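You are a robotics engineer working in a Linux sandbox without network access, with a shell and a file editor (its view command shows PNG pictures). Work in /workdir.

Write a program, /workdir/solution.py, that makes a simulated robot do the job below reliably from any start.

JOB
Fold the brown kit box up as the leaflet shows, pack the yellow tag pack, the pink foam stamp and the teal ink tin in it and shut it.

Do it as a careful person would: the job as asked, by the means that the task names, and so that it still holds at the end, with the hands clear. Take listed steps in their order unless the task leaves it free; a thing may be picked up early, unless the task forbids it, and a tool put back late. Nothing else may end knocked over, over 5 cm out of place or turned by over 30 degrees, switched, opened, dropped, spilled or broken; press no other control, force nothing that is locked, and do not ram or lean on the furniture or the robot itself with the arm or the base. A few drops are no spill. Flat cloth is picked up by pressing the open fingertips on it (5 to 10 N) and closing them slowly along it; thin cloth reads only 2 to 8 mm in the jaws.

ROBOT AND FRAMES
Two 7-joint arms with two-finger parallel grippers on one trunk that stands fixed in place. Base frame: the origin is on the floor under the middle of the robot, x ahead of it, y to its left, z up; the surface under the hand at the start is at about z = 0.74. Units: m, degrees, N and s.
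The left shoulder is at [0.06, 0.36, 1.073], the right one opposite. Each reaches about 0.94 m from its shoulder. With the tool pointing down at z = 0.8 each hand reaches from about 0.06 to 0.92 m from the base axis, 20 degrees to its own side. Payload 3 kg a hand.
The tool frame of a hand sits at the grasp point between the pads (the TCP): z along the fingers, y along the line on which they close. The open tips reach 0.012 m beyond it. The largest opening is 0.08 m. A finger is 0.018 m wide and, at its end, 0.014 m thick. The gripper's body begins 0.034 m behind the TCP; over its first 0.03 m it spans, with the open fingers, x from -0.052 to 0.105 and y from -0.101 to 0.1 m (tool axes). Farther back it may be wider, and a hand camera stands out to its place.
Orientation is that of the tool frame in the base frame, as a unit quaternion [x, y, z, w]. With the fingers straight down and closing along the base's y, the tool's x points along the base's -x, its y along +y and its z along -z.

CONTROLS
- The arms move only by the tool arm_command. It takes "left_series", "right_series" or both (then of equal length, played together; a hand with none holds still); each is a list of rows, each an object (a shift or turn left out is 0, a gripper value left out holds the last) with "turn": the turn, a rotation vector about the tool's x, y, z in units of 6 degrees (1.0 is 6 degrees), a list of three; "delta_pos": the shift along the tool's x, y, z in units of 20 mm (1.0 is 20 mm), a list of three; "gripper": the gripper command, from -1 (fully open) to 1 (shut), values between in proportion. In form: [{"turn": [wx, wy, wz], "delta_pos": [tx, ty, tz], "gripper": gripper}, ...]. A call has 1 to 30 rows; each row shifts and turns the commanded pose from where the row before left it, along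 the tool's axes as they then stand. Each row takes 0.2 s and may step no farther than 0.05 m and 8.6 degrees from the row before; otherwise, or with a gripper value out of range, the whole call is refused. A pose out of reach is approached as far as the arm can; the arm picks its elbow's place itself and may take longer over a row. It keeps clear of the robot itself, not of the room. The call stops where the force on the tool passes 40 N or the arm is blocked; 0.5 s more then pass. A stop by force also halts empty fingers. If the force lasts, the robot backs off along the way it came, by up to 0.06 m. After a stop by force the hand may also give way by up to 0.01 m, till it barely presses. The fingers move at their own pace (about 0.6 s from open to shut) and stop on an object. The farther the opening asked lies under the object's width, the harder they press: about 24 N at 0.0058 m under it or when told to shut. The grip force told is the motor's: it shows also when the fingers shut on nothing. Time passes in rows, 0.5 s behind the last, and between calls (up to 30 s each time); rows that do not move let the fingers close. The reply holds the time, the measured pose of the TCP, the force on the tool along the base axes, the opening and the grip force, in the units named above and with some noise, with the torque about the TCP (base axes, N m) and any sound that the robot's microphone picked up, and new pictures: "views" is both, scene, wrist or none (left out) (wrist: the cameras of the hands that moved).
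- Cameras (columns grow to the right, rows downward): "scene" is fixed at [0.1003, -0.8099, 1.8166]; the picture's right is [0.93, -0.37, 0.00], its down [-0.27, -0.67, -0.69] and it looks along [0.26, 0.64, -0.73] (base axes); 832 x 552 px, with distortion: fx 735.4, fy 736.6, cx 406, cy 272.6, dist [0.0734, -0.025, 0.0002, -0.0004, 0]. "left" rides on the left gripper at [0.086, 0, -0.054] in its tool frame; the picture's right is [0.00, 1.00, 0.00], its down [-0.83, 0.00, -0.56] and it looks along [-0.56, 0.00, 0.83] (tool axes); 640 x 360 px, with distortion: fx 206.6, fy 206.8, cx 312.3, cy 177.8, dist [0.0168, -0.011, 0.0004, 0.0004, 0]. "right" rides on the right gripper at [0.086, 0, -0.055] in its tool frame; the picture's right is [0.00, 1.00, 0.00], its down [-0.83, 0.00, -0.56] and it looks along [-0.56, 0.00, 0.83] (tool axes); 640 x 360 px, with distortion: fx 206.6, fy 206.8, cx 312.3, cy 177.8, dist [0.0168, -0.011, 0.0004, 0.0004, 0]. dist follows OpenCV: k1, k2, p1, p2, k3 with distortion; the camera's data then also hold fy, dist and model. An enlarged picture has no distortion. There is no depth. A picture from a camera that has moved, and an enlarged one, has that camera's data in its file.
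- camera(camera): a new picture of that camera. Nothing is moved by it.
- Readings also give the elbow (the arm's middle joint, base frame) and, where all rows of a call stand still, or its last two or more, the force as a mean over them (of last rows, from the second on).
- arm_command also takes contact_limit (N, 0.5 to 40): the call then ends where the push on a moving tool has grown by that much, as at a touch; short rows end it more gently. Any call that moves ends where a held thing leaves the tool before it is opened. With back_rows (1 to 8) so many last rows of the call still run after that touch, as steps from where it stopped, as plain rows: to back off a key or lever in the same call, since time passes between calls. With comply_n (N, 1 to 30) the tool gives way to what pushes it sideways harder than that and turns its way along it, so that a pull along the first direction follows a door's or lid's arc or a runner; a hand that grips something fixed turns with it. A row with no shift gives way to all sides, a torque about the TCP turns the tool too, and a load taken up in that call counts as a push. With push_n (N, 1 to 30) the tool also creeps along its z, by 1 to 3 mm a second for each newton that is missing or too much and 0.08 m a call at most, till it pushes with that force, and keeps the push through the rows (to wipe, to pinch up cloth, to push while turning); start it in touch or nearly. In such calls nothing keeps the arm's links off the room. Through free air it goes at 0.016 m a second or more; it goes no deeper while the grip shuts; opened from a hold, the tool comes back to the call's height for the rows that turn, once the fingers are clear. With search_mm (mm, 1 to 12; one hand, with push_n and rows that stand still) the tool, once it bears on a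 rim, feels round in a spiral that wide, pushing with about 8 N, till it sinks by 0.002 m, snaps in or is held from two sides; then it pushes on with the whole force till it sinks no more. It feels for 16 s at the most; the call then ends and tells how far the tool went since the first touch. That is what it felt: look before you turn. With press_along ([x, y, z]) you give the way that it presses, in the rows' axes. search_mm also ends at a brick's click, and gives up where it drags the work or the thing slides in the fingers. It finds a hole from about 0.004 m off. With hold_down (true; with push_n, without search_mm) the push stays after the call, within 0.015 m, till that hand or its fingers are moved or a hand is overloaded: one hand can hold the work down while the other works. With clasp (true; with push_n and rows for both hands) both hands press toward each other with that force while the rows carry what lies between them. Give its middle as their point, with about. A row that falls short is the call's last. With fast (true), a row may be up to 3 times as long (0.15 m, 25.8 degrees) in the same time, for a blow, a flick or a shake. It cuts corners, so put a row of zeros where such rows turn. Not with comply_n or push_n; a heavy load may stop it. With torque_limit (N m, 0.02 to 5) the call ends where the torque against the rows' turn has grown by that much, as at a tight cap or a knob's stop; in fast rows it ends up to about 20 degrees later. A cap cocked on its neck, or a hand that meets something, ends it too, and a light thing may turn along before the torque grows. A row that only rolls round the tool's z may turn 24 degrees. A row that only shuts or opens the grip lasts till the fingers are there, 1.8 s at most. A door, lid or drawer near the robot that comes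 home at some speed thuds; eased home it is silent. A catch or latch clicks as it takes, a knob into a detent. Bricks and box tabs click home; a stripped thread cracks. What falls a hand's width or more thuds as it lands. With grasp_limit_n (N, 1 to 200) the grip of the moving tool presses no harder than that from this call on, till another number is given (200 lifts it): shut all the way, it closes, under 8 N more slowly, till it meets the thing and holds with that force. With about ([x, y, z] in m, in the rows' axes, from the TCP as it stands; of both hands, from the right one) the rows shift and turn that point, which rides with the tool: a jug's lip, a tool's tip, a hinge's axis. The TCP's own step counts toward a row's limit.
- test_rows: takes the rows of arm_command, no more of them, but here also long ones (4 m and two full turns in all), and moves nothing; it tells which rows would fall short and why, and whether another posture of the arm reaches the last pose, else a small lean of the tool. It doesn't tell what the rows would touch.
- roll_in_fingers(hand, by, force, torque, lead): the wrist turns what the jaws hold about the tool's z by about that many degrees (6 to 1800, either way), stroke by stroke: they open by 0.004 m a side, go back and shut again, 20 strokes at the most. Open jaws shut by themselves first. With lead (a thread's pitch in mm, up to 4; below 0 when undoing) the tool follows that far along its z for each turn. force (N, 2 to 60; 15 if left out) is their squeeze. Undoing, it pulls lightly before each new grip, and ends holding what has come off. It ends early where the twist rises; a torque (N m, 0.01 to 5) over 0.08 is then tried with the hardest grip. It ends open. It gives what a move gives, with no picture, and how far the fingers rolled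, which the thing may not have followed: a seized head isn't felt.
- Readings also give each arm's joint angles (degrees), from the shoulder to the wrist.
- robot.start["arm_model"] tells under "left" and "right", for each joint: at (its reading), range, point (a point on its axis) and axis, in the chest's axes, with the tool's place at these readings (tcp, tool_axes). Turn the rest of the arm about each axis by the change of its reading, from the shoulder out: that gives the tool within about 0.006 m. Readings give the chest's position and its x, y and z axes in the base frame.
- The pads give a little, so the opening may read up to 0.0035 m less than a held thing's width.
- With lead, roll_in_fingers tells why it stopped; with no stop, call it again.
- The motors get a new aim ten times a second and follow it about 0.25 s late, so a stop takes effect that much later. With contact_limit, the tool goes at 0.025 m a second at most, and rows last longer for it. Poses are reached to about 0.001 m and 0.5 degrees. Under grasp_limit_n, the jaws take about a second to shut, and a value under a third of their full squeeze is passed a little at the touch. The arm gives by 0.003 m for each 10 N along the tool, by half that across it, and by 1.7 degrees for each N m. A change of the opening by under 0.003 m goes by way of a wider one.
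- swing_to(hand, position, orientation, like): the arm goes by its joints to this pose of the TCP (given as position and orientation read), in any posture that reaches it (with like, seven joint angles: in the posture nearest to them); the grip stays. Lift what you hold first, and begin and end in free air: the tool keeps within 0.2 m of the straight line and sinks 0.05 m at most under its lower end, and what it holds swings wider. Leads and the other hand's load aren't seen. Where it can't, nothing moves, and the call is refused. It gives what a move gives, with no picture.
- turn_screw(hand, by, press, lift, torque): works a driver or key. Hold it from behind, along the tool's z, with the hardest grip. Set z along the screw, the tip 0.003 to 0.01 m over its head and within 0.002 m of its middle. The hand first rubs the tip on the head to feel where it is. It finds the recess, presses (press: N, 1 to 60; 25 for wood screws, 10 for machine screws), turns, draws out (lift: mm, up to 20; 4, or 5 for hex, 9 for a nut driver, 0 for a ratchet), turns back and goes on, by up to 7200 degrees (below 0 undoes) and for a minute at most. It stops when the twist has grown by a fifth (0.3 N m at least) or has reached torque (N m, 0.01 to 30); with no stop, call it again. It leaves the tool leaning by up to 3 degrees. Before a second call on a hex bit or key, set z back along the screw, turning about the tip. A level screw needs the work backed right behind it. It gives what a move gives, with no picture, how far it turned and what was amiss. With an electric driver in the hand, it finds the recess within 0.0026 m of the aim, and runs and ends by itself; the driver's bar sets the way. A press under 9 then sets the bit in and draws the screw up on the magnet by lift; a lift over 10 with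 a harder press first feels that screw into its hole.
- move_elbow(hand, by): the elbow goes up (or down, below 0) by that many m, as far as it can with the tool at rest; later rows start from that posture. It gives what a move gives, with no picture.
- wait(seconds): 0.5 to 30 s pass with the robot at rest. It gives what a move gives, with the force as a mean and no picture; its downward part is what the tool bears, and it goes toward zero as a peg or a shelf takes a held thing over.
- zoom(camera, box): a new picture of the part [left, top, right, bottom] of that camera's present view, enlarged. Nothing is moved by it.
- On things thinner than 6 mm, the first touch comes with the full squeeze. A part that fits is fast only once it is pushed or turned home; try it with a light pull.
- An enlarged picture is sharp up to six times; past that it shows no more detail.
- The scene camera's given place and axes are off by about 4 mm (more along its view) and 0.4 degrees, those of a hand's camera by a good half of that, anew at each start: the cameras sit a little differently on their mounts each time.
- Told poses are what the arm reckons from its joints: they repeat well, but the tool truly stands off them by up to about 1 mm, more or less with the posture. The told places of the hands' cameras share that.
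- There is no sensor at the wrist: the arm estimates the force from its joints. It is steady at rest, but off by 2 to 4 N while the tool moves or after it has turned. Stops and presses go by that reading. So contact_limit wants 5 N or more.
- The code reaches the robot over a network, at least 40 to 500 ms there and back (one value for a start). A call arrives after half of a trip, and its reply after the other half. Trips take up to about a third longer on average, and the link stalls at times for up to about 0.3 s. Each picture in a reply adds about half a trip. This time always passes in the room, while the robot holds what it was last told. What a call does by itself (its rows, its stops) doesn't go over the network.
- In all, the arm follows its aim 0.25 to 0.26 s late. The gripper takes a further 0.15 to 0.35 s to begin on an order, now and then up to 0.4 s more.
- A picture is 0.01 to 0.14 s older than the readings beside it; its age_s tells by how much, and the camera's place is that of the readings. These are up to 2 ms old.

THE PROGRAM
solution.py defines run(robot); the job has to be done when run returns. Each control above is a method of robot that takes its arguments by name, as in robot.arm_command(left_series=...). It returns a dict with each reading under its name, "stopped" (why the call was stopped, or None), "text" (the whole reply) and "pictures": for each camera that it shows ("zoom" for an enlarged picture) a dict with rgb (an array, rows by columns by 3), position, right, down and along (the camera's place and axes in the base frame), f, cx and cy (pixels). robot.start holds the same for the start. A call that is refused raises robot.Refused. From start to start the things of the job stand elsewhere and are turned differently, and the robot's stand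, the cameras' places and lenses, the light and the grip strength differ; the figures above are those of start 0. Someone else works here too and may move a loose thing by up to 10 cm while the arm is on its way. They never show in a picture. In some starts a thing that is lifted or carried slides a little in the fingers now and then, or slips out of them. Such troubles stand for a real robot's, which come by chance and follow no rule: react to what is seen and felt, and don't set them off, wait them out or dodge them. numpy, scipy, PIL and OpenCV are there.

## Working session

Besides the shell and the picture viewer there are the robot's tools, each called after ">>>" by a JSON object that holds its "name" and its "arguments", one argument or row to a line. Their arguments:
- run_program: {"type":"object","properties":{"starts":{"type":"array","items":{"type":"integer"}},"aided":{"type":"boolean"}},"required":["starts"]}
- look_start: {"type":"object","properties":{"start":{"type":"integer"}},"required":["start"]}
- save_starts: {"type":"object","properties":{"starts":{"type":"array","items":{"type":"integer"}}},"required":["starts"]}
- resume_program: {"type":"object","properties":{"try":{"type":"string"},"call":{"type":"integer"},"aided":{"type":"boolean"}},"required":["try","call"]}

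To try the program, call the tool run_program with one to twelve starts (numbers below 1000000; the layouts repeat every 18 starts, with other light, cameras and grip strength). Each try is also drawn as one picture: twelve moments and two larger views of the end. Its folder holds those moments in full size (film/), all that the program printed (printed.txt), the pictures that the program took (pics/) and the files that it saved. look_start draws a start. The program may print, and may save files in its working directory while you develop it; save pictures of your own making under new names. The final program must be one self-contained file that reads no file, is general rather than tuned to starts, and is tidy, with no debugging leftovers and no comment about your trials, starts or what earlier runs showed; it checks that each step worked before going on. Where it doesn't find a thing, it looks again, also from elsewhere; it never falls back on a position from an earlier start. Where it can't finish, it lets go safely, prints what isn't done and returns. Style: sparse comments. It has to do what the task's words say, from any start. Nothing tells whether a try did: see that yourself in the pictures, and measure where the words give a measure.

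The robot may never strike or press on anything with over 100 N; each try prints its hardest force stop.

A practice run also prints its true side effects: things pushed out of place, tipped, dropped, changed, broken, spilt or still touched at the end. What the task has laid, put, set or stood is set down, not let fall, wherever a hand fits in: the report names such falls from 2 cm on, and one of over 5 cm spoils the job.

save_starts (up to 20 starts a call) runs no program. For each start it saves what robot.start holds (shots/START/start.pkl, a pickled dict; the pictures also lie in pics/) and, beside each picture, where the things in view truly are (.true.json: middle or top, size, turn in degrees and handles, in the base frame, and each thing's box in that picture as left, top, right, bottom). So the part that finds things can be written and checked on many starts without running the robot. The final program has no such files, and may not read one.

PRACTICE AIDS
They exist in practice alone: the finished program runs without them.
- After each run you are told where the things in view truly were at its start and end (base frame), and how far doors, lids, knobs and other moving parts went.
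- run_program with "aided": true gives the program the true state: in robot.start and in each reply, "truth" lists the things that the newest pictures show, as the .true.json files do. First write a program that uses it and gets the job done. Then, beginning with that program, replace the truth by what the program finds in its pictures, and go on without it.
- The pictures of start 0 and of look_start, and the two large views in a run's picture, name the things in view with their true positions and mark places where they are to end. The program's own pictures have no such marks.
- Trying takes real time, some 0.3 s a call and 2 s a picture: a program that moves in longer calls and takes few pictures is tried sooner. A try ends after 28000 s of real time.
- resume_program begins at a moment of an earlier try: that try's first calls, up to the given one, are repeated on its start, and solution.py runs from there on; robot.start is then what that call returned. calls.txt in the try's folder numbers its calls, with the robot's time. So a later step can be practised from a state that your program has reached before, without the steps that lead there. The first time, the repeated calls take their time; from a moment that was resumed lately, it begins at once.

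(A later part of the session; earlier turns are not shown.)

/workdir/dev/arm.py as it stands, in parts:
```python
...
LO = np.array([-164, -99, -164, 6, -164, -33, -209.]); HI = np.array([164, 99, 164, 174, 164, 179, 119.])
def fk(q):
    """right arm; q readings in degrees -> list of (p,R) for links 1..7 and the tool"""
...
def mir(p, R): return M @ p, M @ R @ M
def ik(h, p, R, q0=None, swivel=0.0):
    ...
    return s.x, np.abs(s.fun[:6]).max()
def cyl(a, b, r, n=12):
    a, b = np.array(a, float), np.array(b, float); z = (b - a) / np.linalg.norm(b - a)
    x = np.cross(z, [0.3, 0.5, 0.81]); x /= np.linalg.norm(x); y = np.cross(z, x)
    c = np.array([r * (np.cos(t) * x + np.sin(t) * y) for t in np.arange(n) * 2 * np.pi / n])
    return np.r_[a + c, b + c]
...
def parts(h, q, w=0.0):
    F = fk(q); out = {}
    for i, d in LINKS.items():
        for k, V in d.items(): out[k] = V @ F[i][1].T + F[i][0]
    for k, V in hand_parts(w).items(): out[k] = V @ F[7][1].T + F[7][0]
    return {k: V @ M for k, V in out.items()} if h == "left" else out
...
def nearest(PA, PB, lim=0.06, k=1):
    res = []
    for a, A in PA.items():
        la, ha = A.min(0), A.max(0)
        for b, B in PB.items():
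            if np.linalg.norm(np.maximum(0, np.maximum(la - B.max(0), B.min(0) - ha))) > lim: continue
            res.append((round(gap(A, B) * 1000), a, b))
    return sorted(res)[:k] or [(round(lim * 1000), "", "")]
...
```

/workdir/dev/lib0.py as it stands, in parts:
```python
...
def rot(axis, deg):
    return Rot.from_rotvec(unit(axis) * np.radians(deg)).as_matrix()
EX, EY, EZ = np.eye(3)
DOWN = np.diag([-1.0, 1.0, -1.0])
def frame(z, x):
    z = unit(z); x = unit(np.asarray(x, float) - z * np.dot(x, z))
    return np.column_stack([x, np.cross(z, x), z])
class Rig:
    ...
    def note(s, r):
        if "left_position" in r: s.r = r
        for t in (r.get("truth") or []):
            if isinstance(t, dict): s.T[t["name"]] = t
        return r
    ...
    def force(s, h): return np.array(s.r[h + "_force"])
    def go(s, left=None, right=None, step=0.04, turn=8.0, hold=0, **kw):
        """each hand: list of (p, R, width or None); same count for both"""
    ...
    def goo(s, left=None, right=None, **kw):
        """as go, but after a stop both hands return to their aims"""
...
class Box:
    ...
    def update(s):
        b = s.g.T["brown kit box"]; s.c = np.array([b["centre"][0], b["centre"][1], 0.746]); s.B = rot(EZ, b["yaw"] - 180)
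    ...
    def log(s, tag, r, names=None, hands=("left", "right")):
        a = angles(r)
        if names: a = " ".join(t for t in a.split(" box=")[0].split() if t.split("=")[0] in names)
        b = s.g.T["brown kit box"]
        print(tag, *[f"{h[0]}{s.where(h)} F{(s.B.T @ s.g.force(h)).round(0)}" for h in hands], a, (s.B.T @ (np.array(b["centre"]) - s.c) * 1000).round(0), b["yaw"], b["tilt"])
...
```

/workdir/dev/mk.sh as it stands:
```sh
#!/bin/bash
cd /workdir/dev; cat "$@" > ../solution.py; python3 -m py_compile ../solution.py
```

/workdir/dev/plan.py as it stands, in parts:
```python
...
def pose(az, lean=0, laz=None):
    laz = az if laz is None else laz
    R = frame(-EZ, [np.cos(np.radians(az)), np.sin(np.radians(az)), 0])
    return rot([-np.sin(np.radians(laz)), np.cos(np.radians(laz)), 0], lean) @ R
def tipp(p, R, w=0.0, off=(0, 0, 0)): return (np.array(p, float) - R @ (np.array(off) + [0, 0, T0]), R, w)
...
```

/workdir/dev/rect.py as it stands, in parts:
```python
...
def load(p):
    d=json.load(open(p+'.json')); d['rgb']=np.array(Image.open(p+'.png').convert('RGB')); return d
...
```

```bash
cd /workdir/dev; cat > t.py <<'EOF'
from plan import *
np.set_printoptions(precision=0)
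for x in (0.36,0.45,0.6):
  for lean,laz in ((0,90),(20,90),(20,45),(30,90)):
    o=f"x {x} lean {lean} laz {laz}:"
    for sw in (0,0.08,0.16,0.22):
        PL=tipp((x,0.03,.75),pose(90,lean,laz)); PR=tipp((x,-0.03,.75),pose(-90,lean,-laz))
        ql,e=ik("left",PL[0],PL[1],swivel=sw); qr,e2=ik("right",PR[0],PR[1],swivel=sw)
        A,B=parts("left",ql),parts("right",qr)
        o+=f" sw{sw}: {nearest({k:v for k,v in A.items() if k[0]=='l'},B,.15)[0][0]} {qr if sw in (0,0.16) else ''} {e:.0e}" if e>1e-3 else f" sw{sw}: {nearest({k:v for k,v in A.items() if k[0]=='l'},B,.15)[0][0]} {qr if sw in (0,0.16) else ''}"
    print(o, (fk(qr)[3][0]*100))
EOF
python3 t.py
```

```text
x 0.36 lean 0 laz 90: sw0: 0 [ 48.  24.   0. 145.  -0.  11. -42.] sw0.08: 0  sw0.16: 0 [-15.  42.  52. 139. -71.  34.   6.] sw0.22: 0  [ 35. -42. 122.]
x 0.36 lean 20 laz 90: sw0: 0 [  53.   25.   -0.  140.   95.   12. -131.] sw0.08: 43  sw0.16: 43 [-20.  46.  45. 140. -95.  11.  18.] sw0.22: 43  [ 34. -46. 121.]
x 0.36 lean 20 laz 45: sw0: 0 [ 46.  24.   0. 140.  54.  25. -95.] sw0.08: 0  sw0.16: 25 [-18.  43.  48. 142. -40.  19. -27.] sw0.22: 25  [ 34. -45. 121.]
x 0.36 lean 30 laz 90: sw0: 0 [  48.   24.    0.  141.  112.   21. -151.] sw0.08: 0  sw0.16: 75 [-10.  41.  43. 154.  -2. -19. -66.] sw0.22: 0  [ 34. -38. 124.]
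x 0.45 lean 0 laz 90: sw0: 0 [ 40.  29.   0. 133.  -0.  18. -50.] sw0.08: 0  sw0.16: 0 [-16.  48.  51. 127. -66.  39.  -6.] sw0.22: 0  [ 36. -43. 119.]
x 0.45 lean 20 laz 90: sw0: 0 [  43.   29.    0.  132.   73.   15. -117.] sw0.08: 0  sw0.16: 43 [-22.  49.  45. 132. -71.  13. -10.] sw0.22: 43  [ 35. -47. 118.]
x 0.45 lean 20 laz 45: sw0: 0 [ 37.  31.  -0. 128.  41.  31. -90.] sw0.08: 0  sw0.16: 25 [-20.  48.  49. 128. -35.  29. -37.] sw0.22: 25  [ 35. -46. 117.]
x 0.45 lean 30 laz 90: sw0: 0 [  40.   29.    0.  131.   92.   23. -138.] sw0.08: 0  sw0.16: 22 [-13.  44.  47. 140.  26.  -6. -95.] 3e-03 sw0.22: 32  [ 37. -40. 117.]
x 0.6 lean 0 laz 90: sw0: 0 [ 31.  42.   0. 106.  -0.  32. -59.] sw0.08: 0  sw0.16: 0 [-17.  64.  55. 101. -65.  53. -23.] sw0.22: 0  2e-03 [ 37. -45. 103.]
x 0.6 lean 20 laz 90: sw0: 0 [ 31.  41.   0. 110.  44.  25. -99.] sw0.08: 19  sw0.16: 43 [-22.  61.  49. 109. -51.  28. -36.] sw0.22: 43  [ 36. -49. 107.]
x 0.6 lean 20 laz 45: sw0: 0 [ 28.  45.   0.  99.  27.  45. -83.] sw0.08: 0  sw0.16: 25 [-21.  67.  55.  98. -43.  51. -42.] sw0.22: 26  8e-03 [ 37. -46. 102.]
x 0.6 lean 30 laz 90: sw0: 0 [  29.   41.    0.  110.   64.   29. -119.] sw0.08: 6  sw0.16: 75 [-22.  60.  46. 113. -33.  16. -53.] sw0.22: 75  [ 36. -50. 107.]
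```

```bash
cd /workdir/dev; cat >> arm.py <<'EOF'
EOF
python3 - <<'EOF'
import re
s=open('/workdir/dev/arm.py').read()
add='''
def jac(F):
    sg = np.array([1, 1, 1, -1, 1, -1, 1.])
    return np.array([np.r_[np.cross(F[i][1][:, 2], F[7][0] - F[i][0]), F[i][1][:, 2]] * sg[i] for i in range(7)]).T
def follow(h, q, p, R, W=np.ones(7), step=0.02, turn=4):
    """differential IK along the straight way to (p, R)"""
    if h == "left": p, R = mir(p, R)
    q = np.array(q, float); p0, R0 = fk(q)[7]; rv = Rot.from_matrix(R0.T @ R).as_rotvec()
    n = max(1, int(np.ceil(max(np.linalg.norm(p - p0) / step, np.degrees(np.linalg.norm(rv)) / turn))))
    for i in range(1, n + 1):
        pi, Ri = p0 + (p - p0) * i / n, R0 @ Rot.from_rotvec(rv * i / n).as_matrix()
        for _ in range(6):
            F = fk(q); e = np.r_[pi - F[7][0], Rot.from_matrix(Ri @ F[7][1].T).as_rotvec()]
            if np.abs(e).max() < 2e-4: break
            J = jac(F) * W; free = np.ones(7)
            for _ in range(3):
                Jf = J * free; dq = np.degrees(W * free * (Jf.T @ np.linalg.solve(Jf @ Jf.T + 1e-5 * np.eye(6), e)))
                bad = (q + dq > HI) | (q + dq < LO)
                if not bad.any(): break
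                free[bad] = 0
            q = np.clip(q + dq, LO, HI)
    return q, np.abs(e).max()
'''
s=s.replace('def cyl(',add+'def cyl(',1)
open('/workdir/dev/arm.py','w').write(s)
EOF
cat > t.py <<'EOF'
from arm import *
import json
np.set_printoptions(precision=1,suppress=True,linewidth=200)
d=json.load(open("/workdir/runs/020_start3/cal.json"))
E=[]
for a,b in zip(d,d[1:]):
    if b['tag']=='home': continue
    for h in ('left','right'):
        q,e=follow(h,a[h+'_joint angles'],np.array(b[h+'_position']),Rot.from_quat(b[h+'_orientation']).as_matrix())
        E.append(np.abs(q-b[h+'_joint angles']).max())
        if len(E)<17: print(b['tag'],h,np.array(b[h+'_joint angles'])-a[h+'_joint angles'],q-b[h+'_joint angles'])
print(np.percentile(E,[25,50,75,90,100]))
EOF
python3 t.py
```

```text
turned left [  2.1 -15.5   2.9  19.1   2.7  -8.3  14.5] [ 0.   0.1 -0.1 -0.  -0.1 -0.  -0. ]
turned right [-0.4  3.  -2.3 -4.2 13.8  4.5 70.7] [ 1.6  0.1 -1.6 -0.   0.3  0.  -0.3]
limit left [  7.5  17.5  11.2 -20.2  -8.7   4.3  25.4] [-0.5 -0.   0.5 -0.  -0.  -0.   0. ]
limit right [-33.1   8.4  54.3  -7.5 -14.6  -3.1  29.6] [ 44.2  -2.3 -45.7  -0.4  15.4   1.5 -10.6]
turned left [ -5.6   5.7  -0.5  -4.9  33.1  -4.4 -13.5] [ 0.  -0.  -0.  -0.  -0.   0.1 -0. ]
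turned right [ 13.  -26.9  -9.8  29.9  27.  -11.5 -84.7] [ 1.5  0.2 -1.6  0.1 -1.2 -0.3  0.9]
free left [  5.5  19.5  20.3 -21.6 -24.5  -6.8  40. ] [ 14.3  -2.3 -15.5  -0.5  12.    1.5  -7.7]
free right [  2.9  18.   29.1 -17.9 -18.2  -3.7  48.1] [-2.5 -0.3  2.6 -0.   0.7  0.  -0.5]
turned left [  2.8 -12.9  -1.5  11.8  20.7   7.7 -10.9] [-1.1 -0.1  1.   0.1  0.2 -0.  -0.3]
turned right [ -3.1   1.    1.8   0.9   7.5  -7.6 -56. ] [-1.   0.2  1.  -0.1 -0.3  0.1  0.3]
limit left [ 13.   21.6   9.6 -21.  -12.4  -2.9  31.3] [-1.6  0.3  1.6 -0.1 -0.5  0.1  0.3]
limit right [  1.5  19.5  23.1 -13.  -32.    5.4  44.8] [ 18.3  -7.9 -19.5   1.   15.4  -3.2 -10.3]
turned left [  2.4 -27.3   2.2  27.9  53.6  -3.7  48.8] [ 2.3  0.4 -2.3  0.2 -1.2 -0.8  0.9]
turned right [ 19.7  14.  -18.8 -19.1  -1.9  13.9  83.6] [ 0.2 -0.  -0.2 -0.   0.2  0.  -0.1]
free left [  6.1  31.4  21.5 -23.6 -33.8 -20.5  52.1] [-1.7  0.2  1.6  0.  -1.  -0.1  0.7]
free right [ 29.4  13.8  -1.1 -18.   -6.3   4.7  26.6] [-0.9  0.4  1.1  0.  -0.9  0.2  0.6]
[  0.3   0.7   1.8   5.6 170.1]
```

```bash
cd /workdir; cat >> dev/lib0.py <<'EOF'
def pose(az, lean=0, laz=None):
    laz = az if laz is None else laz
    R = frame(-EZ, [np.cos(np.radians(az)), np.sin(np.radians(az)), 0])
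    return rot([-np.sin(np.radians(laz)), np.cos(np.radians(laz)), 0], lean) @ R
def low(R, w=0.0): return abs(R[2, 0]) * .0085 + abs(R[2, 1]) * (w / 2 + .0137)
def shove(g, b, S):
    tip = b.tip; D = rot(EY, -8) @ DOWN; o = (0.0085, 0, 0)
    g.go(left=tip(0.097, 0.168, 0.1, D, 0.0, o), right=tip(0.139, -0.245, 0.1, D, 0.0, o))
    g.go(left=tip(0.097, 0.168, 0.008, D, None, o), right=tip(0.139, -0.245, 0.008, D, None, o))
    r = g.goo(left=tip(0.097, 0.168, 0.0005, D, None, o), right=tip(0.139, -0.245, 0.0005, D, None, o), step=0.002, hold=1); b.log("down", r, ["Rs"])
    r = g.goo(left=tip(0.089 - S, 0.168, 0.0005, D, None, o), right=tip(0.1327 - S, -0.245, 0.0005, D, None, o), step=0.008); b.log("pushed", r, ["Rs"])
    r = g.go(left=tip(0.1 - S, 0.168, 0.1, D, None, o), right=tip(0.14 - S, -0.245, 0.1, D, None, o), views="both")
    b.update()
EOF
cat > dev/e13.py <<'EOF'
def run(robot):
    g = Rig(robot); b = Box(g); tip = b.tip
    shove(g, b, 0.06)
    A = pose(90, 25)
    XH = -0.0914; L = .0535; Y = -0.03; W = 0.08
    def fold(th, back, lean=20, d=0.0, below=0.008):
        t = np.radians(th); R = rot(EY, -back) @ pose(-90, lean)
        rr, bl = (L - d, below) if th + back <= 90 else (L - below, 0)
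        E = np.array([XH - rr * np.cos(t) - 0.0015 * np.sin(t), 0.0015 + rr * np.sin(t) - 0.0015 * np.cos(t)])
        return tip(E[0], Y, E[1], R, W, off=(0.0085, W / 2, -bl))
    p = fold(0, 8, d=-0.008, below=0.003)
    g.go(left=tip(0.027, 0.03, 0.08, A, 0.08), right=(p[0] + [0, 0, 0.08], p[1], W))
    g.go(left=tip(0.027, 0.03, 0.009 + low(A, .08), A), right=(p[0] + [0, 0, 0.01], p[1], W))
    r = g.goo(left=tip(0.027, 0.03, -0.005 + low(A, .08), A), right=p, step=0.002, hold=2); b.log("hold", r, ["Rs"])
    r = g.goo(right=fold(0, 8, d=0.004, below=0.003), step=0.002, hold=2); b.log("in", r, ["Rs"])
    for th, bk, dd, bl in ((5, 15, 0.004, 0.004), (10, 20, 0.004, 0.005), (15, 20, 0.004, 0.006), (20, 20, 0.004, 0.007), (25, 20, 0.003, 0.008), (30, 20, 0.003, 0.008), (40, 20, 0.002, 0.008)):
        r = g.goo(right=fold(th, bk, d=dd, below=bl), step=0.002, turn=3, hold=3); b.log(f"th {th}", r, ["Rs", "Rfe"], ["right"])
        if th == 15: robot.zoom(camera="right", box=[150, 180, 470, 360])
    for th in (30, 20, 12):
        r = g.goo(right=fold(th, 20, d=0.002), step=0.002, turn=3, hold=3); b.log(f"back {th}", r, ["Rs", "Rfe"], ["right"])
    last = 12
    for top in (60, 100):
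        for th in np.linspace(last, top, 5)[1:]:
            r = g.goo(right=fold(th, 20, d=0.002), step=0.003, hold=3); b.log(f"th {th:.0f}", r, ["Rs", "Rfe"], ["right"])
        last = top - 40
        for th in range(top - 10, last - 1, -10):
            r = g.goo(right=fold(th, 20), step=0.003, hold=3); b.log(f"back {th}", r, ["Rs"], ["right"])
        b.log("wait", robot.wait(seconds=10), ["Rs"], [])
    r = g.goo(right=fold(40, 20, d=-0.005), step=0.003, hold=3, views="scene"); b.log("back", r, ["Rs"])
    for s in (10, 30): b.log("wait", robot.wait(seconds=s), ["Rs"], [])
EOF
dev/mk.sh lib0.py e13.py
```

```text
(no output)
```

>>> {"name": "run_program", "arguments": {
  "starts": [14],
  "aided": true
}}

```text
start 14: the program ran to its end; ended at 140 s after 41 calls; force stops 0; side effects: kit box is still touched; picture: runs/021_start14/film.png
truly, at the start (base frame, m): brown kit box middle [0.689, 0.049, 0.747], turned -177.0 degrees; yellow tag pack middle [0.684, 0.384, 0.755], turned 67.0 degrees; brown kit box inside top [0.689, 0.048, 0.749], turned -177.0 degrees; pink foam stamp middle [0.622, 0.469, 0.756], turned 36.0 degrees; teal ink tin middle [0.804, 0.265, 0.756], turned 174.0 degrees; brown kit box right side middle [0.571, 0.044, 0.747], turned to 0.0 degrees (shut 90.0, open 0.0); brown kit box right back ear middle [0.576, -0.064, 0.747], turned to 0.0 degrees (shut 90.0, open 0.0); brown kit box right front ear middle [0.566, 0.151, 0.747], turned to -0.0 degrees (shut 90.0, open 0.0); brown kit box back wall middle [0.694, -0.059, 0.747], turned to -0.0 degrees (shut 90.0, open 0.0); brown kit box right lid wing middle [0.592, -0.17, 0.747], turned to 0.0 degrees (shut 90.0, open 0.0); brown kit box front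 wall middle [0.684, 0.158, 0.747], turned to -0.0 degrees (shut 90.0, open 0.0); brown kit box wall top middle [0.683, 0.187, 0.747], turned to -0.0 degrees (shut 90.0, open 0.0); brown kit box lid middle [0.699, -0.162, 0.747], turned to 0.0 degrees (shut 90.0, open 0.0); brown kit box inner wall middle [0.681, 0.217, 0.747], turned to -0.0 degrees (shut 90.0, open 0.0); black work board middle [0.78, 0.032, 0.743], turned -87.0 degrees; brown kit box left side middle [0.807, 0.055, 0.747], turned to 0.0 degrees (shut 90.0, open 0.0)
truly, at the end (base frame, m): brown kit box middle [0.632, 0.044, 0.747], turned -177.0 degrees; yellow tag pack middle [0.684, 0.384, 0.755], turned 67.0 degrees; brown kit box inside top [0.632, 0.043, 0.749], turned -177.0 degrees; pink foam stamp middle [0.622, 0.469, 0.756], turned 36.0 degrees; teal ink tin middle [0.804, 0.265, 0.756], turned 174.0 degrees; brown kit box right side middle [0.523, 0.038, 0.767], turned to 47.2 degrees (shut 90.0, open 0.0); brown kit box front wall middle [0.626, 0.152, 0.747], turned to 0.0 degrees (shut 90.0, open 0.0); brown kit box right back ear middle [0.529, -0.069, 0.767], turned to 0.0 degrees (shut 90.0, open 0.0); brown kit box left side middle [0.75, 0.051, 0.748], turned to 0.1 degrees (shut 90.0, open 0.0); brown kit box wall top middle [0.624, 0.182, 0.747], turned to -0.0 degrees (shut 90.0, open 0.0); brown kit box left front ear middle [0.744, 0.158, 0.748], turned to 0.0 degrees (shut 90.0, open 0.0); black work board middle [0.78, 0.032, 0.743], turned -87.0 degrees; brown kit box right front ear middle [0.517, 0.145, 0.767], turned to 0.0 degrees (shut 90.0, open 0.0); brown kit box inner wall middle [0.623, 0.212, 0.747], turned to 0.0 degrees (shut 90.0, open 0.0); brown kit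 box back wall middle [0.638, -0.064, 0.747], turned to 0.0 degrees (shut 90.0, open 0.0); brown kit box left back ear middle [0.756, -0.056, 0.748], turned to 0.0 degrees (shut 90.0, open 0.0)
truly, parts that move: brown kit box right side turns from 90 (shut) to 0 (open) degrees: 0 at the start, 0 to 92.9 on the way, 47.2 at the end; brown kit box right back ear turns from 90 (shut) to 0 (open) degrees: 0 at the start, 0 to 0 on the way, 0 at the end; brown kit box right front ear turns from 90 (shut) to 0 (open) degrees: -0 at the start, -0 to -0 on the way, 0 at the end; brown kit box back wall turns from 90 (shut) to 0 (open) degrees: -0 at the start, -0 to -0 on the way, 0 at the end; brown kit box right lid wing turns from 90 (shut) to 0 (open) degrees: 0 at the start, 0 to 0 on the way, 0 at the end; brown kit box front wall turns from 90 (shut) to 0 (open) degrees: -0 at the start, -0 to -0 on the way, 0 at the end; brown kit box wall top turns from 90 (shut) to 0 (open) degrees: -0 at the start, -0 to -0 on the way, -0 at the end; brown kit box lid turns from 90 (shut) to 0 (open) degrees: 0 at the start, 0 to 0 on the way, -0 at the end
 0. -0.]  [0. 0. 1.] -177.0 0
pushed l[ 36.8 168.    2.3] F[ 2. -0.  2.] r[  81.  -245.1    1.2] F[ 3. -0.  0.]  [-60.  -2.   1.] -177.0 0
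hold l[26.4 29.8  6.5] F[-7.  1. 19.] r[-113.7  -21.     5.6] F[ 1. -2. -1.]  [0. 0. 1.] -177.0 0
in l[27.3 29.6  6.8] F[-5.  0. 18.] r[-103.1  -21.     5.3] F[-4. -2.  0.]  [ 1. -0.  1.] -177.0 0
th 5 r[-103.9  -20.9   12.9] F[-2. -2. -3.]  [ 1. -0.  1.] -177.0 0
th 10 r[-103.9  -20.7   18.8] F[-2. -3. -1.]  [ 2. -0.  1.] -177.0 0
th 15 r[-103.6  -20.9   21.1] F[-4. -2. -3.]  [ 2. -0.  1.] -177.0 0
th 20 r[-102.1  -20.9   25.2] F[-6. -2. -3.] Rs=12 Rfe=0 [ 3. -0.  1.] -177.0 0
th 25 r[-101.2  -20.5   27.9] F[-6. -3. -2.] Rs=16 Rfe=0 [ 3. -0.  1.] -177.0 0
th 30 r[-99.9 -20.3  32.1] F[-7. -5. -3.] Rs=20 Rfe=0 [3. 1. 1.] -177.0 0
th 40 r[-95.6 -20.3  41.1] F[-6. -3. -2.] Rs=31 Rfe=0 [3. 1. 1.] -177.0 0
back 30 r[-98.6 -19.6  34.4] F[-4. -2. -1.] Rs=23 Rfe=0 [3. 1. 1.] -177.0 0
back 20 r[-101.2  -19.9   27.1] F[-1. -3. -1.] Rs=15 Rfe=0 [4. 1. 1.] -177.0 0
back 12 r[-102.6  -19.7   20. ] F[-0. -2.  1.] Rs=13 Rfe=0 [3. 1. 1.] -177.0 0
th 24 r[-100.1  -20.    29.8] F[-1. -3. -2.] Rs=19 Rfe=0 [3. 1. 1.] -177.0 0
th 36 r[-96.2 -19.7  39.2] F[-4. -3. -2.] Rs=30 Rfe=0 [4. 1. 1.] -177.0 0
th 48 r[-90.  -19.6  47.7] F[-4. -3. -1.] Rs=41 Rfe=0 [4. 1. 1.] -177.0 0
th 60 r[-81.1 -19.1  54.9] F[-4. -2. -1.] Rs=54 Rfe=0 [4. 1. 1.] -177.0 0
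back 50 r[-87.7 -20.   50.4] F[-3. -3. -1.] Rs=45 [4. 1. 1.] -177.0 0
back 40 r[-94.5 -19.9  44.6] F[-1. -2. -1.] Rs=35 [4. 1. 1.] -177.0 0
back 30 r[-99.3 -20.7  36.2] F[ 0. -2.  0.] Rs=26 [4. 1. 1.] -177.0 0
back 20 r[-102.9  -20.1   27.7] F[ 2. -0. -1.] Rs=26 [4. 1. 1.] -177.0 0
wait Rs=26 [4. 1. 1.] -177.0 0
th 40 r[-93.6 -20.4  42.8] F[-2. -1. -1.] Rs=35 Rfe=0 [3. 1. 1.] -177.0 0
th 60 r[-80.5 -19.7  53.1] F[-4. -1. -3.] Rs=54 Rfe=0 [ 3. -0.  1.] -177.0 0
th 80 r[-65.8 -21.8  60.6] F[-1.  0. -3.] Rs=73 Rfe=0 [ 4. -0.  1.] -177.0 0
th 100 r[-49.9 -21.9  62.5] F[-2. -1.  1.] Rs=93 Rfe=0 [ 4. -0.  1.] -177.0 0
back 90 r[-56.2 -22.6  62.2] F[-1. -2. -2.] Rs=85 [ 4. -0.  1.] -177.0 0
back 80 r[-64.4 -22.3  62.2] F[-0. -1.  0.] Rs=75 [ 4. -0.  1.] -177.0 0
back 70 r[-72.5 -19.9  60. ] F[-1. -1. -1.] Rs=66 [ 4. -0.  1.] -177.0 0
back 60 r[-79.9 -20.   56. ] F[-0. -1. -1.] Rs=56 [ 4. -0.  1.] -177.0 0
wait Rs=56 [ 4. -0.  1.] -177.0 0
back l[29.3 29.8  6.6] F[-0. -1. 16.] r[-97.5 -19.4  46.9] F[ 2. -0.  0.] Rs=47 [ 3. -0.  1.] -177.0 0
wait Rs=47 [ 3. -0.  1.] -177.0 0
wait Rs=47 [ 3. -0.  1.] -177.0 0
```

```bash
cd /workdir; cat > dev/e14.py <<'EOF'
def run(robot):
    g = Rig(robot); b = Box(g); tip = b.tip
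    shove(g, b, 0.06)
    A = rot(EY, 15) @ pose(90, 22)
    XH = -0.0914; L = .0535; Y = -0.03; W = 0.08
    def fold(th, back, lean=20, d=0.0, below=0.008):
        t = np.radians(th); R = rot(EY, -back) @ pose(-90, lean)
        rr, bl = (L - d, below) if th + back <= 90 else (L - 0.012, 0)
        E = np.array([XH - rr * np.cos(t) - 0.0015 * np.sin(t), 0.0015 + rr * np.sin(t) - 0.0015 * np.cos(t)])
        return tip(E[0], Y, E[1], R, W, off=(0.0085, W / 2, -bl))
    p = fold(0, 8, d=-0.008, below=0.003)
    g.go(left=tip(0.045, 0.025, 0.08, A, 0.0), right=(p[0] + [0, 0, 0.08], p[1], W))
    g.go(left=tip(0.045, 0.025, 0.009 + low(A), A), right=(p[0] + [0, 0, 0.01], p[1], W))
    r = g.goo(left=tip(0.045, 0.025, -0.006 + low(A), A), right=p, step=0.002, hold=2); b.log("hold", r, ["Rs"])
    r = g.goo(right=fold(0, 8, d=0.003, below=0.003), step=0.002, hold=2); b.log("in", r, ["Rs"])
    r = g.goo(right=[fold(th, bk, d=dd, below=bl) for th, bk, dd, bl in ((5, 15, 0.003, 0.004), (10, 20, 0.003, 0.005), (20, 20, 0.003, 0.007), (30, 20, 0.003, 0.008))], step=0.003, turn=3, hold=1, views="wrist"); b.log("30", r, ["Rs"])
    def arc(a, c): return [fold(t, 20, d=0.002) for t in np.linspace(a, c, int(abs(c - a) / 6) + 2)[1:]]
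    last = 30
    for top, t in ((100, 0), (100, 20), (130, 0), (155, 0), (180, 0), (180, 20)):
        r = g.goo(right=arc(last, top), step=0.006, hold=3); b.log(f"top {top}", r, ["Rs", "Rfe"], ["right"])
        if t: b.log("held", robot.wait(seconds=t), ["Rs"], ["right"])
        if top == 180 and t: robot.camera(camera="scene"); robot.camera(camera="left")
        last = top * 0.45
        r = g.goo(right=arc(top, last), step=0.006, hold=3); b.log(f"back", r, ["Rs"], ["right"])
    for s in (10, 30): b.log("wait", robot.wait(seconds=s), ["Rs"], [])
EOF
dev/mk.sh lib0.py e14.py
```

```text
(no output)
```

>>> {"name": "run_program", "arguments": {
  "starts": [14],
  "aided": true
}}

```text
start 14: the program ran to its end; ended at 158 s after 28 calls; force stops 0; side effects: kit box is still touched; picture: runs/022_start14/film.png
truly, at the start (base frame, m): brown kit box middle [0.689, 0.049, 0.747], turned -177.0 degrees; yellow tag pack middle [0.684, 0.384, 0.755], turned 67.0 degrees; brown kit box inside top [0.689, 0.048, 0.749], turned -177.0 degrees; pink foam stamp middle [0.622, 0.469, 0.756], turned 36.0 degrees; teal ink tin middle [0.804, 0.265, 0.756], turned 174.0 degrees; brown kit box right side middle [0.571, 0.044, 0.747], turned to 0.0 degrees (shut 90.0, open 0.0); brown kit box right back ear middle [0.576, -0.064, 0.747], turned to 0.0 degrees (shut 90.0, open 0.0); brown kit box right front ear middle [0.566, 0.151, 0.747], turned to -0.0 degrees (shut 90.0, open 0.0); brown kit box back wall middle [0.694, -0.059, 0.747], turned to -0.0 degrees (shut 90.0, open 0.0); brown kit box right lid wing middle [0.592, -0.17, 0.747], turned to 0.0 degrees (shut 90.0, open 0.0); brown kit box front wall middle [0.684, 0.158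, 0.747], turned to -0.0 degrees (shut 90.0, open 0.0); brown kit box wall top middle [0.683, 0.187, 0.747], turned to -0.0 degrees (shut 90.0, open 0.0); brown kit box lid middle [0.699, -0.162, 0.747], turned to 0.0 degrees (shut 90.0, open 0.0); brown kit box inner wall middle [0.681, 0.217, 0.747], turned to -0.0 degrees (shut 90.0, open 0.0); black work board middle [0.78, 0.032, 0.743], turned -87.0 degrees; brown kit box left side middle [0.807, 0.055, 0.747], turned to 0.0 degrees (shut 90.0, open 0.0)
truly, at the end (base frame, m): brown kit box middle [0.634, 0.044, 0.747], turned -175.0 degrees; yellow tag pack middle [0.684, 0.384, 0.755], turned 67.0 degrees; brown kit box inside top [0.634, 0.042, 0.749], turned -175.0 degrees; pink foam stamp middle [0.622, 0.469, 0.756], turned 36.0 degrees; brown kit box right side middle [0.546, 0.037, 0.774], turned to 96.2 degrees (shut 90.0, open 0.0); brown kit box left side middle [0.752, 0.054, 0.748], turned to 1.2 degrees (shut 90.0, open 0.0); brown kit box front wall middle [0.625, 0.152, 0.747], turned to 0.0 degrees (shut 90.0, open 0.0); brown kit box right back ear middle [0.533, -0.064, 0.776], turned to -44.7 degrees (shut 90.0, open 0.0); brown kit box left front ear middle [0.743, 0.161, 0.748], turned to 0.1 degrees (shut 90.0, open 0.0); black work board middle [0.78, 0.032, 0.743], turned -87.0 degrees; brown kit box wall top middle [0.623, 0.182, 0.748], turned to -0.0 degrees (shut 90.0, open 0.0); brown kit box back wall middle [0.643, -0.064, 0.748], turned to 0.1 degrees (shut 90.0, open 0.0); brown kit box right front ear middle [0.517, 0.134, 0.776], turned to -44.7 degrees (shut 90.0, open 0.0); brown kit box inner wall middle [0.62, 0.211, 0.748], turned to 0.0 degrees (shut 90.0, open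 0.0); brown kit box left back ear middle [0.761, -0.053, 0.748], turned to 0.0 degrees (shut 90.0, open 0.0); brown kit box right lid wing middle [0.545, -0.179, 0.748], turned to -0.0 degrees (shut 90.0, open 0.0)
truly, parts that move: brown kit box right side turns from 90 (shut) to 0 (open) degrees: 0 at the start, 0 to 160.8 on the way, 96.2 at the end; brown kit box right back ear turns from 90 (shut) to 0 (open) degrees: 0 at the start, -78.1 to 0 on the way, -44.7 at the end; brown kit box right front ear turns from 90 (shut) to 0 (open) degrees: -0 at the start, -78.2 to -0 on the way, -44.7 at the end; brown kit box back wall turns from 90 (shut) to 0 (open) degrees: -0 at the start, -0 to 0.2 on the way, 0.1 at the end; brown kit box right lid wing turns from 90 (shut) to 0 (open) degrees: 0 at the start, 0 to 0 on the way, -0 at the end; brown kit box front wall turns from 90 (shut) to 0 (open) degrees: -0 at the start, -0 to 0.1 on the way, 0 at the end; brown kit box wall top turns from 90 (shut) to 0 (open) degrees: -0 at the start, -0 to -0 on the way, -0 at the end; brown kit box lid turns from 90 (shut) to 0 (open) degrees: 0 at the start, 0 to 0 on the way, -0 at the end
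down l[105.4 168.1   1.5] F[-1. -1.  0.] r[ 146.9 -244.6    1.4] F[1. 0. 0.]  [0. 0. 1.] -177.0 0
pushed l[ 36.8 167.9   1.8] F[ 1. -0.  2.] r[  80.  -244.7    1.6] F[0. 1. 1.]  [-60.  -1.   1.] -177.0 0
hold l[44.5 25.1  7. ] F[-7.  1. 14.] r[-114.2  -21.     4.6] F[ 0. -1.  1.]  [0. 0. 1.] -177.0 0
in l[44.7 25.   7. ] F[-6.  1. 14.] r[-103.6  -20.8    5.2] F[-0. -1. -2.]  [ 1. -0.  1.] -177.0 0
30 l[48.5 25.5  7.6] F[ 2. -1. 12.] r[-100.5  -20.    31.9] F[-7. -2. -4.] Rs=12 [ 5. -0.  3.] -176.0 1
top 100 r[-51.2 -21.8  59. ] F[-4.  0.  2.] Rs=88 Rfe=0 [ 6. -0.  1.] -176.0 0
back r[-90.8 -19.   45.3] F[ 1. -3.  1.] Rs=44 [ 6. -0.  1.] -176.0 0
top 100 r[-50.6 -21.7  58.3] F[-4.  1. -0.] Rs=89 Rfe=0 [ 6. -1.  1.] -176.0 0
held r[-50.6 -21.7  58.3] F[-4.  1. -0.] Rs=89 [ 6. -1.  1.] -176.0 0
back r[-90.5 -19.   44.9] F[-0.  1. -0.] Rs=51 [ 6. -1.  1.] -176.0 0
top 130 r[-30.6 -21.6  51.4] F[-4. -3.  3.] Rs=120 Rfe=0 [ 6. -1.  1.] -176.0 0
back r[-80.9 -18.9  52.6] F[-0. -2. -1.] Rs=62 [ 6. -1.  1.] -176.0 0
top 155 r[-19.4 -21.8  40.9] F[-5. -3. 10.] Rs=142 Rfe=-16 [ 6. -1.  1.] -175.0 0
back r[-71.9 -19.5  57.5] F[ 2. -1. -0.] Rs=75 [ 6. -1.  1.] -175.0 0
top 180 r[-14.  -21.3  30.3] F[-4. -1. 21.] Rs=161 Rfe=-76 [ 6. -1.  1.] -175.0 0
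back r[-63.5 -22.3  57.5] F[ 1. -2. -0.] Rs=87 [ 6. -1.  1.] -175.0 0
top 180 r[-15.4 -21.6  29.9] F[-7. -3. 23.] Rs=161 Rfe=-77 [ 6. -1.  1.] -175.0 0
held r[-15.4 -21.6  29.9] F[-7. -3. 23.] Rs=161 [ 6. -1.  1.] -175.0 0
back r[-63.8 -22.3  57.9] F[-0. -2.  0.] Rs=96 [ 6. -1.  1.] -175.0 0
wait Rs=96 [ 6. -1.  1.] -175.0 0
wait Rs=96 [ 6. -1.  1.] -175.0 0
```

```bash
cd /workdir; python3 - <<'EOF'
s=open('dev/e14.py').read()
i=s.index("    for top, t in")
s=s[:i]+'''    for top, t in ((140, 0), (140, 3), (140, 6), (140, 15), (140, 30), (140, 60), (140, 120)):
        r = g.goo(right=arc(last, top), step=0.012, hold=0)
        t0 = t
        while t > 0: r = g.note(robot.wait(seconds=min(t, 30))); t -= 30
        a = g.T["brown kit box right side"]["now"]; f = g.force("right"); tq = g.r["right_wrist_torque"]
        last = 65
        r = g.goo(right=arc(top, last), step=0.012, hold=0)
        print(t0, a, f, tq, "->", g.T["brown kit box right side"]["now"], g.force("right"), r["time"])
    for s in (10, 30): b.log("wait", robot.wait(seconds=s), ["Rs"], [])
    r = g.goo(right=arc(last, 140), step=0.012, hold=3); print(g.T["brown kit box right side"]["now"], g.force("right"))
'''
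open('dev/e15.py','w').write(s)
EOF
dev/mk.sh lib0.py e15.py
```

```text
(no output)
```

>>> {"name": "run_program", "arguments": {
  "starts": [14],
  "aided": true
}}

```text
start 14: the program ran to its end; ended at 356 s after 37 calls; force stops 0; side effects: kit box is still touched; kit box right side is still touched; picture: runs/023_start14/film.png
truly, at the start (base frame, m): brown kit box middle [0.689, 0.049, 0.747], turned -177.0 degrees; yellow tag pack middle [0.684, 0.384, 0.755], turned 67.0 degrees; brown kit box inside top [0.689, 0.048, 0.749], turned -177.0 degrees; pink foam stamp middle [0.622, 0.469, 0.756], turned 36.0 degrees; teal ink tin middle [0.804, 0.265, 0.756], turned 174.0 degrees; brown kit box right side middle [0.571, 0.044, 0.747], turned to 0.0 degrees (shut 90.0, open 0.0); brown kit box right back ear middle [0.576, -0.064, 0.747], turned to 0.0 degrees (shut 90.0, open 0.0); brown kit box right front ear middle [0.566, 0.151, 0.747], turned to -0.0 degrees (shut 90.0, open 0.0); brown kit box back wall middle [0.694, -0.059, 0.747], turned to -0.0 degrees (shut 90.0, open 0.0); brown kit box right lid wing middle [0.592, -0.17, 0.747], turned to 0.0 degrees (shut 90.0, open 0.0); brown kit box front wall middle [0.684, 0.158, 0.747], turned to -0.0 degrees (shut 90.0, open 0.0); brown kit box wall top middle [0.683, 0.187, 0.747], turned to -0.0 degrees (shut 90.0, open 0.0); brown kit box lid middle [0.699, -0.162, 0.747], turned to 0.0 degrees (shut 90.0, open 0.0); brown kit box inner wall middle [0.681, 0.217, 0.747], turned to -0.0 degrees (shut 90.0, open 0.0); black work board middle [0.78, 0.032, 0.743], turned -87.0 degrees; brown kit box left side middle [0.807, 0.055, 0.747], turned to 0.0 degrees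 (shut 90.0, open 0.0)
truly, at the end (base frame, m): brown kit box middle [0.634, 0.044, 0.747], turned -176.0 degrees; yellow tag pack middle [0.684, 0.384, 0.755], turned 67.0 degrees; brown kit box inside top [0.634, 0.042, 0.749], turned -176.0 degrees; pink foam stamp middle [0.622, 0.469, 0.756], turned 36.0 degrees; teal ink tin middle [0.804, 0.265, 0.756], turned 174.0 degrees; brown kit box right side middle [0.561, 0.039, 0.767], turned to 133.4 degrees (shut 90.0, open 0.0); brown kit box left side middle [0.752, 0.052, 0.748], turned to 0.9 degrees (shut 90.0, open 0.0); brown kit box front wall middle [0.626, 0.152, 0.747], turned to 0.0 degrees (shut 90.0, open 0.0); brown kit box right back ear middle [0.568, -0.069, 0.767], turned to -0.2 degrees (shut 90.0, open 0.0); brown kit box back wall middle [0.642, -0.064, 0.747], turned to 0.0 degrees (shut 90.0, open 0.0); brown kit box left front ear middle [0.744, 0.16, 0.748], turned to -0.0 degrees (shut 90.0, open 0.0); black work board middle [0.78, 0.032, 0.743], turned -87.0 degrees; brown kit box wall top middle [0.624, 0.182, 0.748], turned to -0.0 degrees (shut 90.0, open 0.0); brown kit box right front ear middle [0.553, 0.146, 0.767], turned to -0.2 degrees (shut 90.0, open 0.0); brown kit box inner wall middle [0.622, 0.211, 0.748], turned to 0.0 degrees (shut 90.0, open 0.0); brown kit box left back ear middle [0.759, -0.055, 0.748], turned to -0.0 degrees (shut 90.0, open 0.0)
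truly, parts that move: brown kit box right side turns from 90 (shut) to 0 (open) degrees: 0 at the start, 0 to 134.3 on the way, 133.4 at the end; brown kit box right back ear turns from 90 (shut) to 0 (open) degrees: 0 at the start, -0.3 to 0 on the way, -0.2 at the end; brown kit box right front ear turns from 90 (shut) to 0 (open) degrees: -0 at the start, -0.3 to -0 on the way, -0.2 at the end; brown kit box back wall turns from 90 (shut) to 0 (open) degrees: -0 at the start, -0 to 0.4 on the way, 0 at the end; brown kit box right lid wing turns from 90 (shut) to 0 (open) degrees: 0 at the start, 0 to 0 on the way, 0 at the end; brown kit box front wall turns from 90 (shut) to 0 (open) degrees: -0 at the start, -0 to 0.1 on the way, 0 at the end; brown kit box wall top turns from 90 (shut) to 0 (open) degrees: -0 at the start, -0.1 to -0 on the way, -0 at the end; brown kit box lid turns from 90 (shut) to 0 (open) degrees: 0 at the start, 0 to 0 on the way, -0 at the end
down l[105.3 167.7   1.6] F[-1. -0.  0.] r[ 146.8 -245.2    1.5] F[ 2.  0. -0.]  [0. 0. 1.] -177.0 0
pushed l[ 36.8 168.    2.3] F[ 2. -0.  2.] r[  81.  -245.1    1.2] F[ 3. -0.  0.]  [-60.  -2.   1.] -177.0 0
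hold l[44.4 25.2  6.9] F[-7.  1. 16.] r[-113.9  -21.1    5.5] F[ 2. -2. -1.]  [0. 0. 1.] -177.0 0
in l[44.7 25.   7.1] F[-5. -0. 15.] r[-103.8  -21.2    5.3] F[-3. -2. -0.]  [0. 0. 1.] -177.0 0
30 l[48.3 25.5  8.1] F[ 3. -1. 14.] r[-101.1  -19.4   32.2] F[-8. -4. -3.] Rs=13 [ 4. -0.  4.] -177.0 1
0 131.2 [-1.9 -2.   2.4] [0.05, -0.23, 0.09] -> 66.4 [ 0.3 -1.9 -1.5] 30.4
3 133.4 [-0.1 -2.4  3.1] [0.01, -0.27, 0.09] -> 76.6 [ 1.4 -2.5 -1.9] 40.7
6 133.2 [-1.  -2.1  2.4] [0.1, -0.25, 0.15] -> 78.8 [-0.1 -2.3 -0.2] 54.0
15 133.7 [-2.3 -1.7  3.5] [0.05, -0.28, 0.08] -> 79.4 [ 1.2 -1.6  0.8] 76.2
30 133.9 [ 1.6 -0.7  2.5] [0.12, -0.04, 0.08] -> 79.6 [ 1.3 -1.8 -0.3] 113.5
60 134.2 [-0.6 -0.6  2. ] [-0.14, -0.22, 0.16] -> 79.8 [ 1.  -1.1  0.3] 181.4
120 132.5 [ 0.1 -2.2  2.2] [0.14, -0.05, 0.11] -> 79.8 [-0.7 -2.4  0.7] 310.7
wait Rs=80 [ 5. -0.  1.] -176.0 0
wait Rs=80 [ 5. -0.  1.] -176.0 0
133.4 [ 1. -1.  2.]
```

```bash
cd /workdir; cat > dev/st.py <<'EOF'
SIDE = {"left": 1, "right": -1}
FT, FW = 0.0137, 0.0085
def nat(h, lean, roll=0): return rot(EY, roll) @ pose(90 * SIDE[h], lean)
def finger(b, h, side, x, y, z, lean, roll, w=0.08, outer=False, back=0.0):
    """low corner of the finger on the +X (side=1) or -X side"""
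    return b.tip(x, y, z, nat(h, lean, roll), w, off=(FW, SIDE[h] * side * (w / 2 + FT * outer), -back))
def up(P, dz): return (P[0] + [0, 0, dz],) + tuple(P[1:])
def pad(b, h, sg, XH, L, Y, th, roll, lean, d=0.002, below=0.008):
    t = np.radians(th)
    rr, bl = (L - d, below) if th + roll <= 90 else (L - 0.011, 0)
    x = XH + rr * np.cos(t) + 0.0015 * np.sin(t); z = 0.0015 + rr * np.sin(t) - 0.0015 * np.cos(t)
    return finger(b, h, sg, sg * x, Y, z, lean, sg * roll, back=bl)
def arc(a, c, n=7): return np.linspace(a, c, int(abs(c - a) / n) + 2)[1:]
def sides(g, b):
    XH, L = 0.0914, 0.0535; N = ["Ls", "Rs", "Lfe", "Rfe"]
    YA, YB = -0.022, 0.022
    see = finger(b, "right", -1, -0.138, YA, -0.007, 22, -6.2, outer=True)
    pre = pad(b, "left", 1, XH, L, YB, 14, 15, 20, d=-0.010, below=0.009)
    g.go(left=up(pre, 0.08), right=up(see, 0.08))
    g.go(left=up(pre, 0.008), right=up(see, 0.016))
    r = g.goo(left=pre, right=see, step=0.002, hold=1); b.log("seesaw", r, N)
    print([t["centre"] for k, t in g.T.items() if k.endswith("left side")])
    r = g.goo(left=pad(b, "left", 1, XH, L, YB, 14, 15, 20, d=0.003, below=0.009), step=0.003, views="both"); b.log("in", r, N)
    r = g.goo(right=finger(b, "right", 1, -0.044, YA, -0.007, 22, 2), step=0.002, turn=1.5, hold=1); b.log("hold", r, N)
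    r = g.goo(left=[pad(b, "left", 1, XH, L, YB, t, 20, 20, d=0.003) for t in arc(14, 45)], step=0.004, turn=3); b.log("45", r, N)
    r = g.goo(left=[pad(b, "left", 1, XH, L, YB, t, 20, 20) for t in arc(45, 138)], step=0.01); b.log("top", r, N)
    r = g.note(g.robot.wait(seconds=5))
    r = g.goo(left=[pad(b, "left", 1, XH, L, YB, t, 20, 20) for t in arc(138, 68, 12)], step=0.02, views="both"); b.log("back", r, N)
    b.update()
    pin = finger(b, "left", -1, 0.02, YB, -0.007, 20, -17, outer=True)
    r = g.go(left=up(pin, 0.03)); r = g.go(left=up(pin, 0.015))
    r = g.goo(left=pin, step=0.002, hold=1); b.log("pin", r, N)
    pre = pad(b, "right", -1, XH, L, YA, 0, 8, 20, d=-0.008, below=0.003)
    g.go(right=[up(g.cmd["right"], 0.025), up(pre, 0.025), up(pre, 0.008)])
    r = g.goo(right=[pre, pad(b, "right", -1, XH, L, YA, 0, 8, 20, d=0.003, below=0.003)], step=0.002); b.log("in", r, N)
    r = g.goo(right=[pad(b, "right", -1, XH, L, YA, t, k, 20, d=0.003, below=bl) for t, k, bl in ((5, 15, .004), (10, 20, .005), (20, 20, .007), (30, 20, .008), (45, 20, .008))], step=0.004, turn=3); b.log("45", r, N)
    r = g.goo(right=[pad(b, "right", -1, XH, L, YA, t, 20, 20) for t in arc(45, 138)], step=0.01); b.log("top", r, N)
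    r = g.note(g.robot.wait(seconds=5))
    r = g.goo(right=[pad(b, "right", -1, XH, L, YA, t, 20, 20) for t in arc(138, 68, 12)], step=0.02); b.log("back", r, N)
    r = g.go(left=up(g.cmd["left"], 0.1), right=up(g.cmd["right"], 0.07), views="both"); b.log("end", r, N)
    print(r["left_joint angles"], r["right_joint angles"], r["time"])
EOF
cat > dev/m.py <<'EOF'
def run(robot):
    g = Rig(robot); b = Box(g)
    shove(g, b, 0.08)
    g.go(left=b.tip(0.05, 0.2, 0.12, nat("left", 10), 0.08), right=b.tip(-0.05, -0.2, 0.12, nat("right", 10), 0.08))
    sides(g, b)
EOF
sed -i 's/0.097, 0.168/0.095, 0.156/g; s/0.089 - S, 0.168/0.089 - S, 0.156/; s/0.1 - S, 0.168/0.1 - S, 0.156/' dev/lib0.py
dev/mk.sh lib0.py st.py m.py
```

```text
(no output)
```

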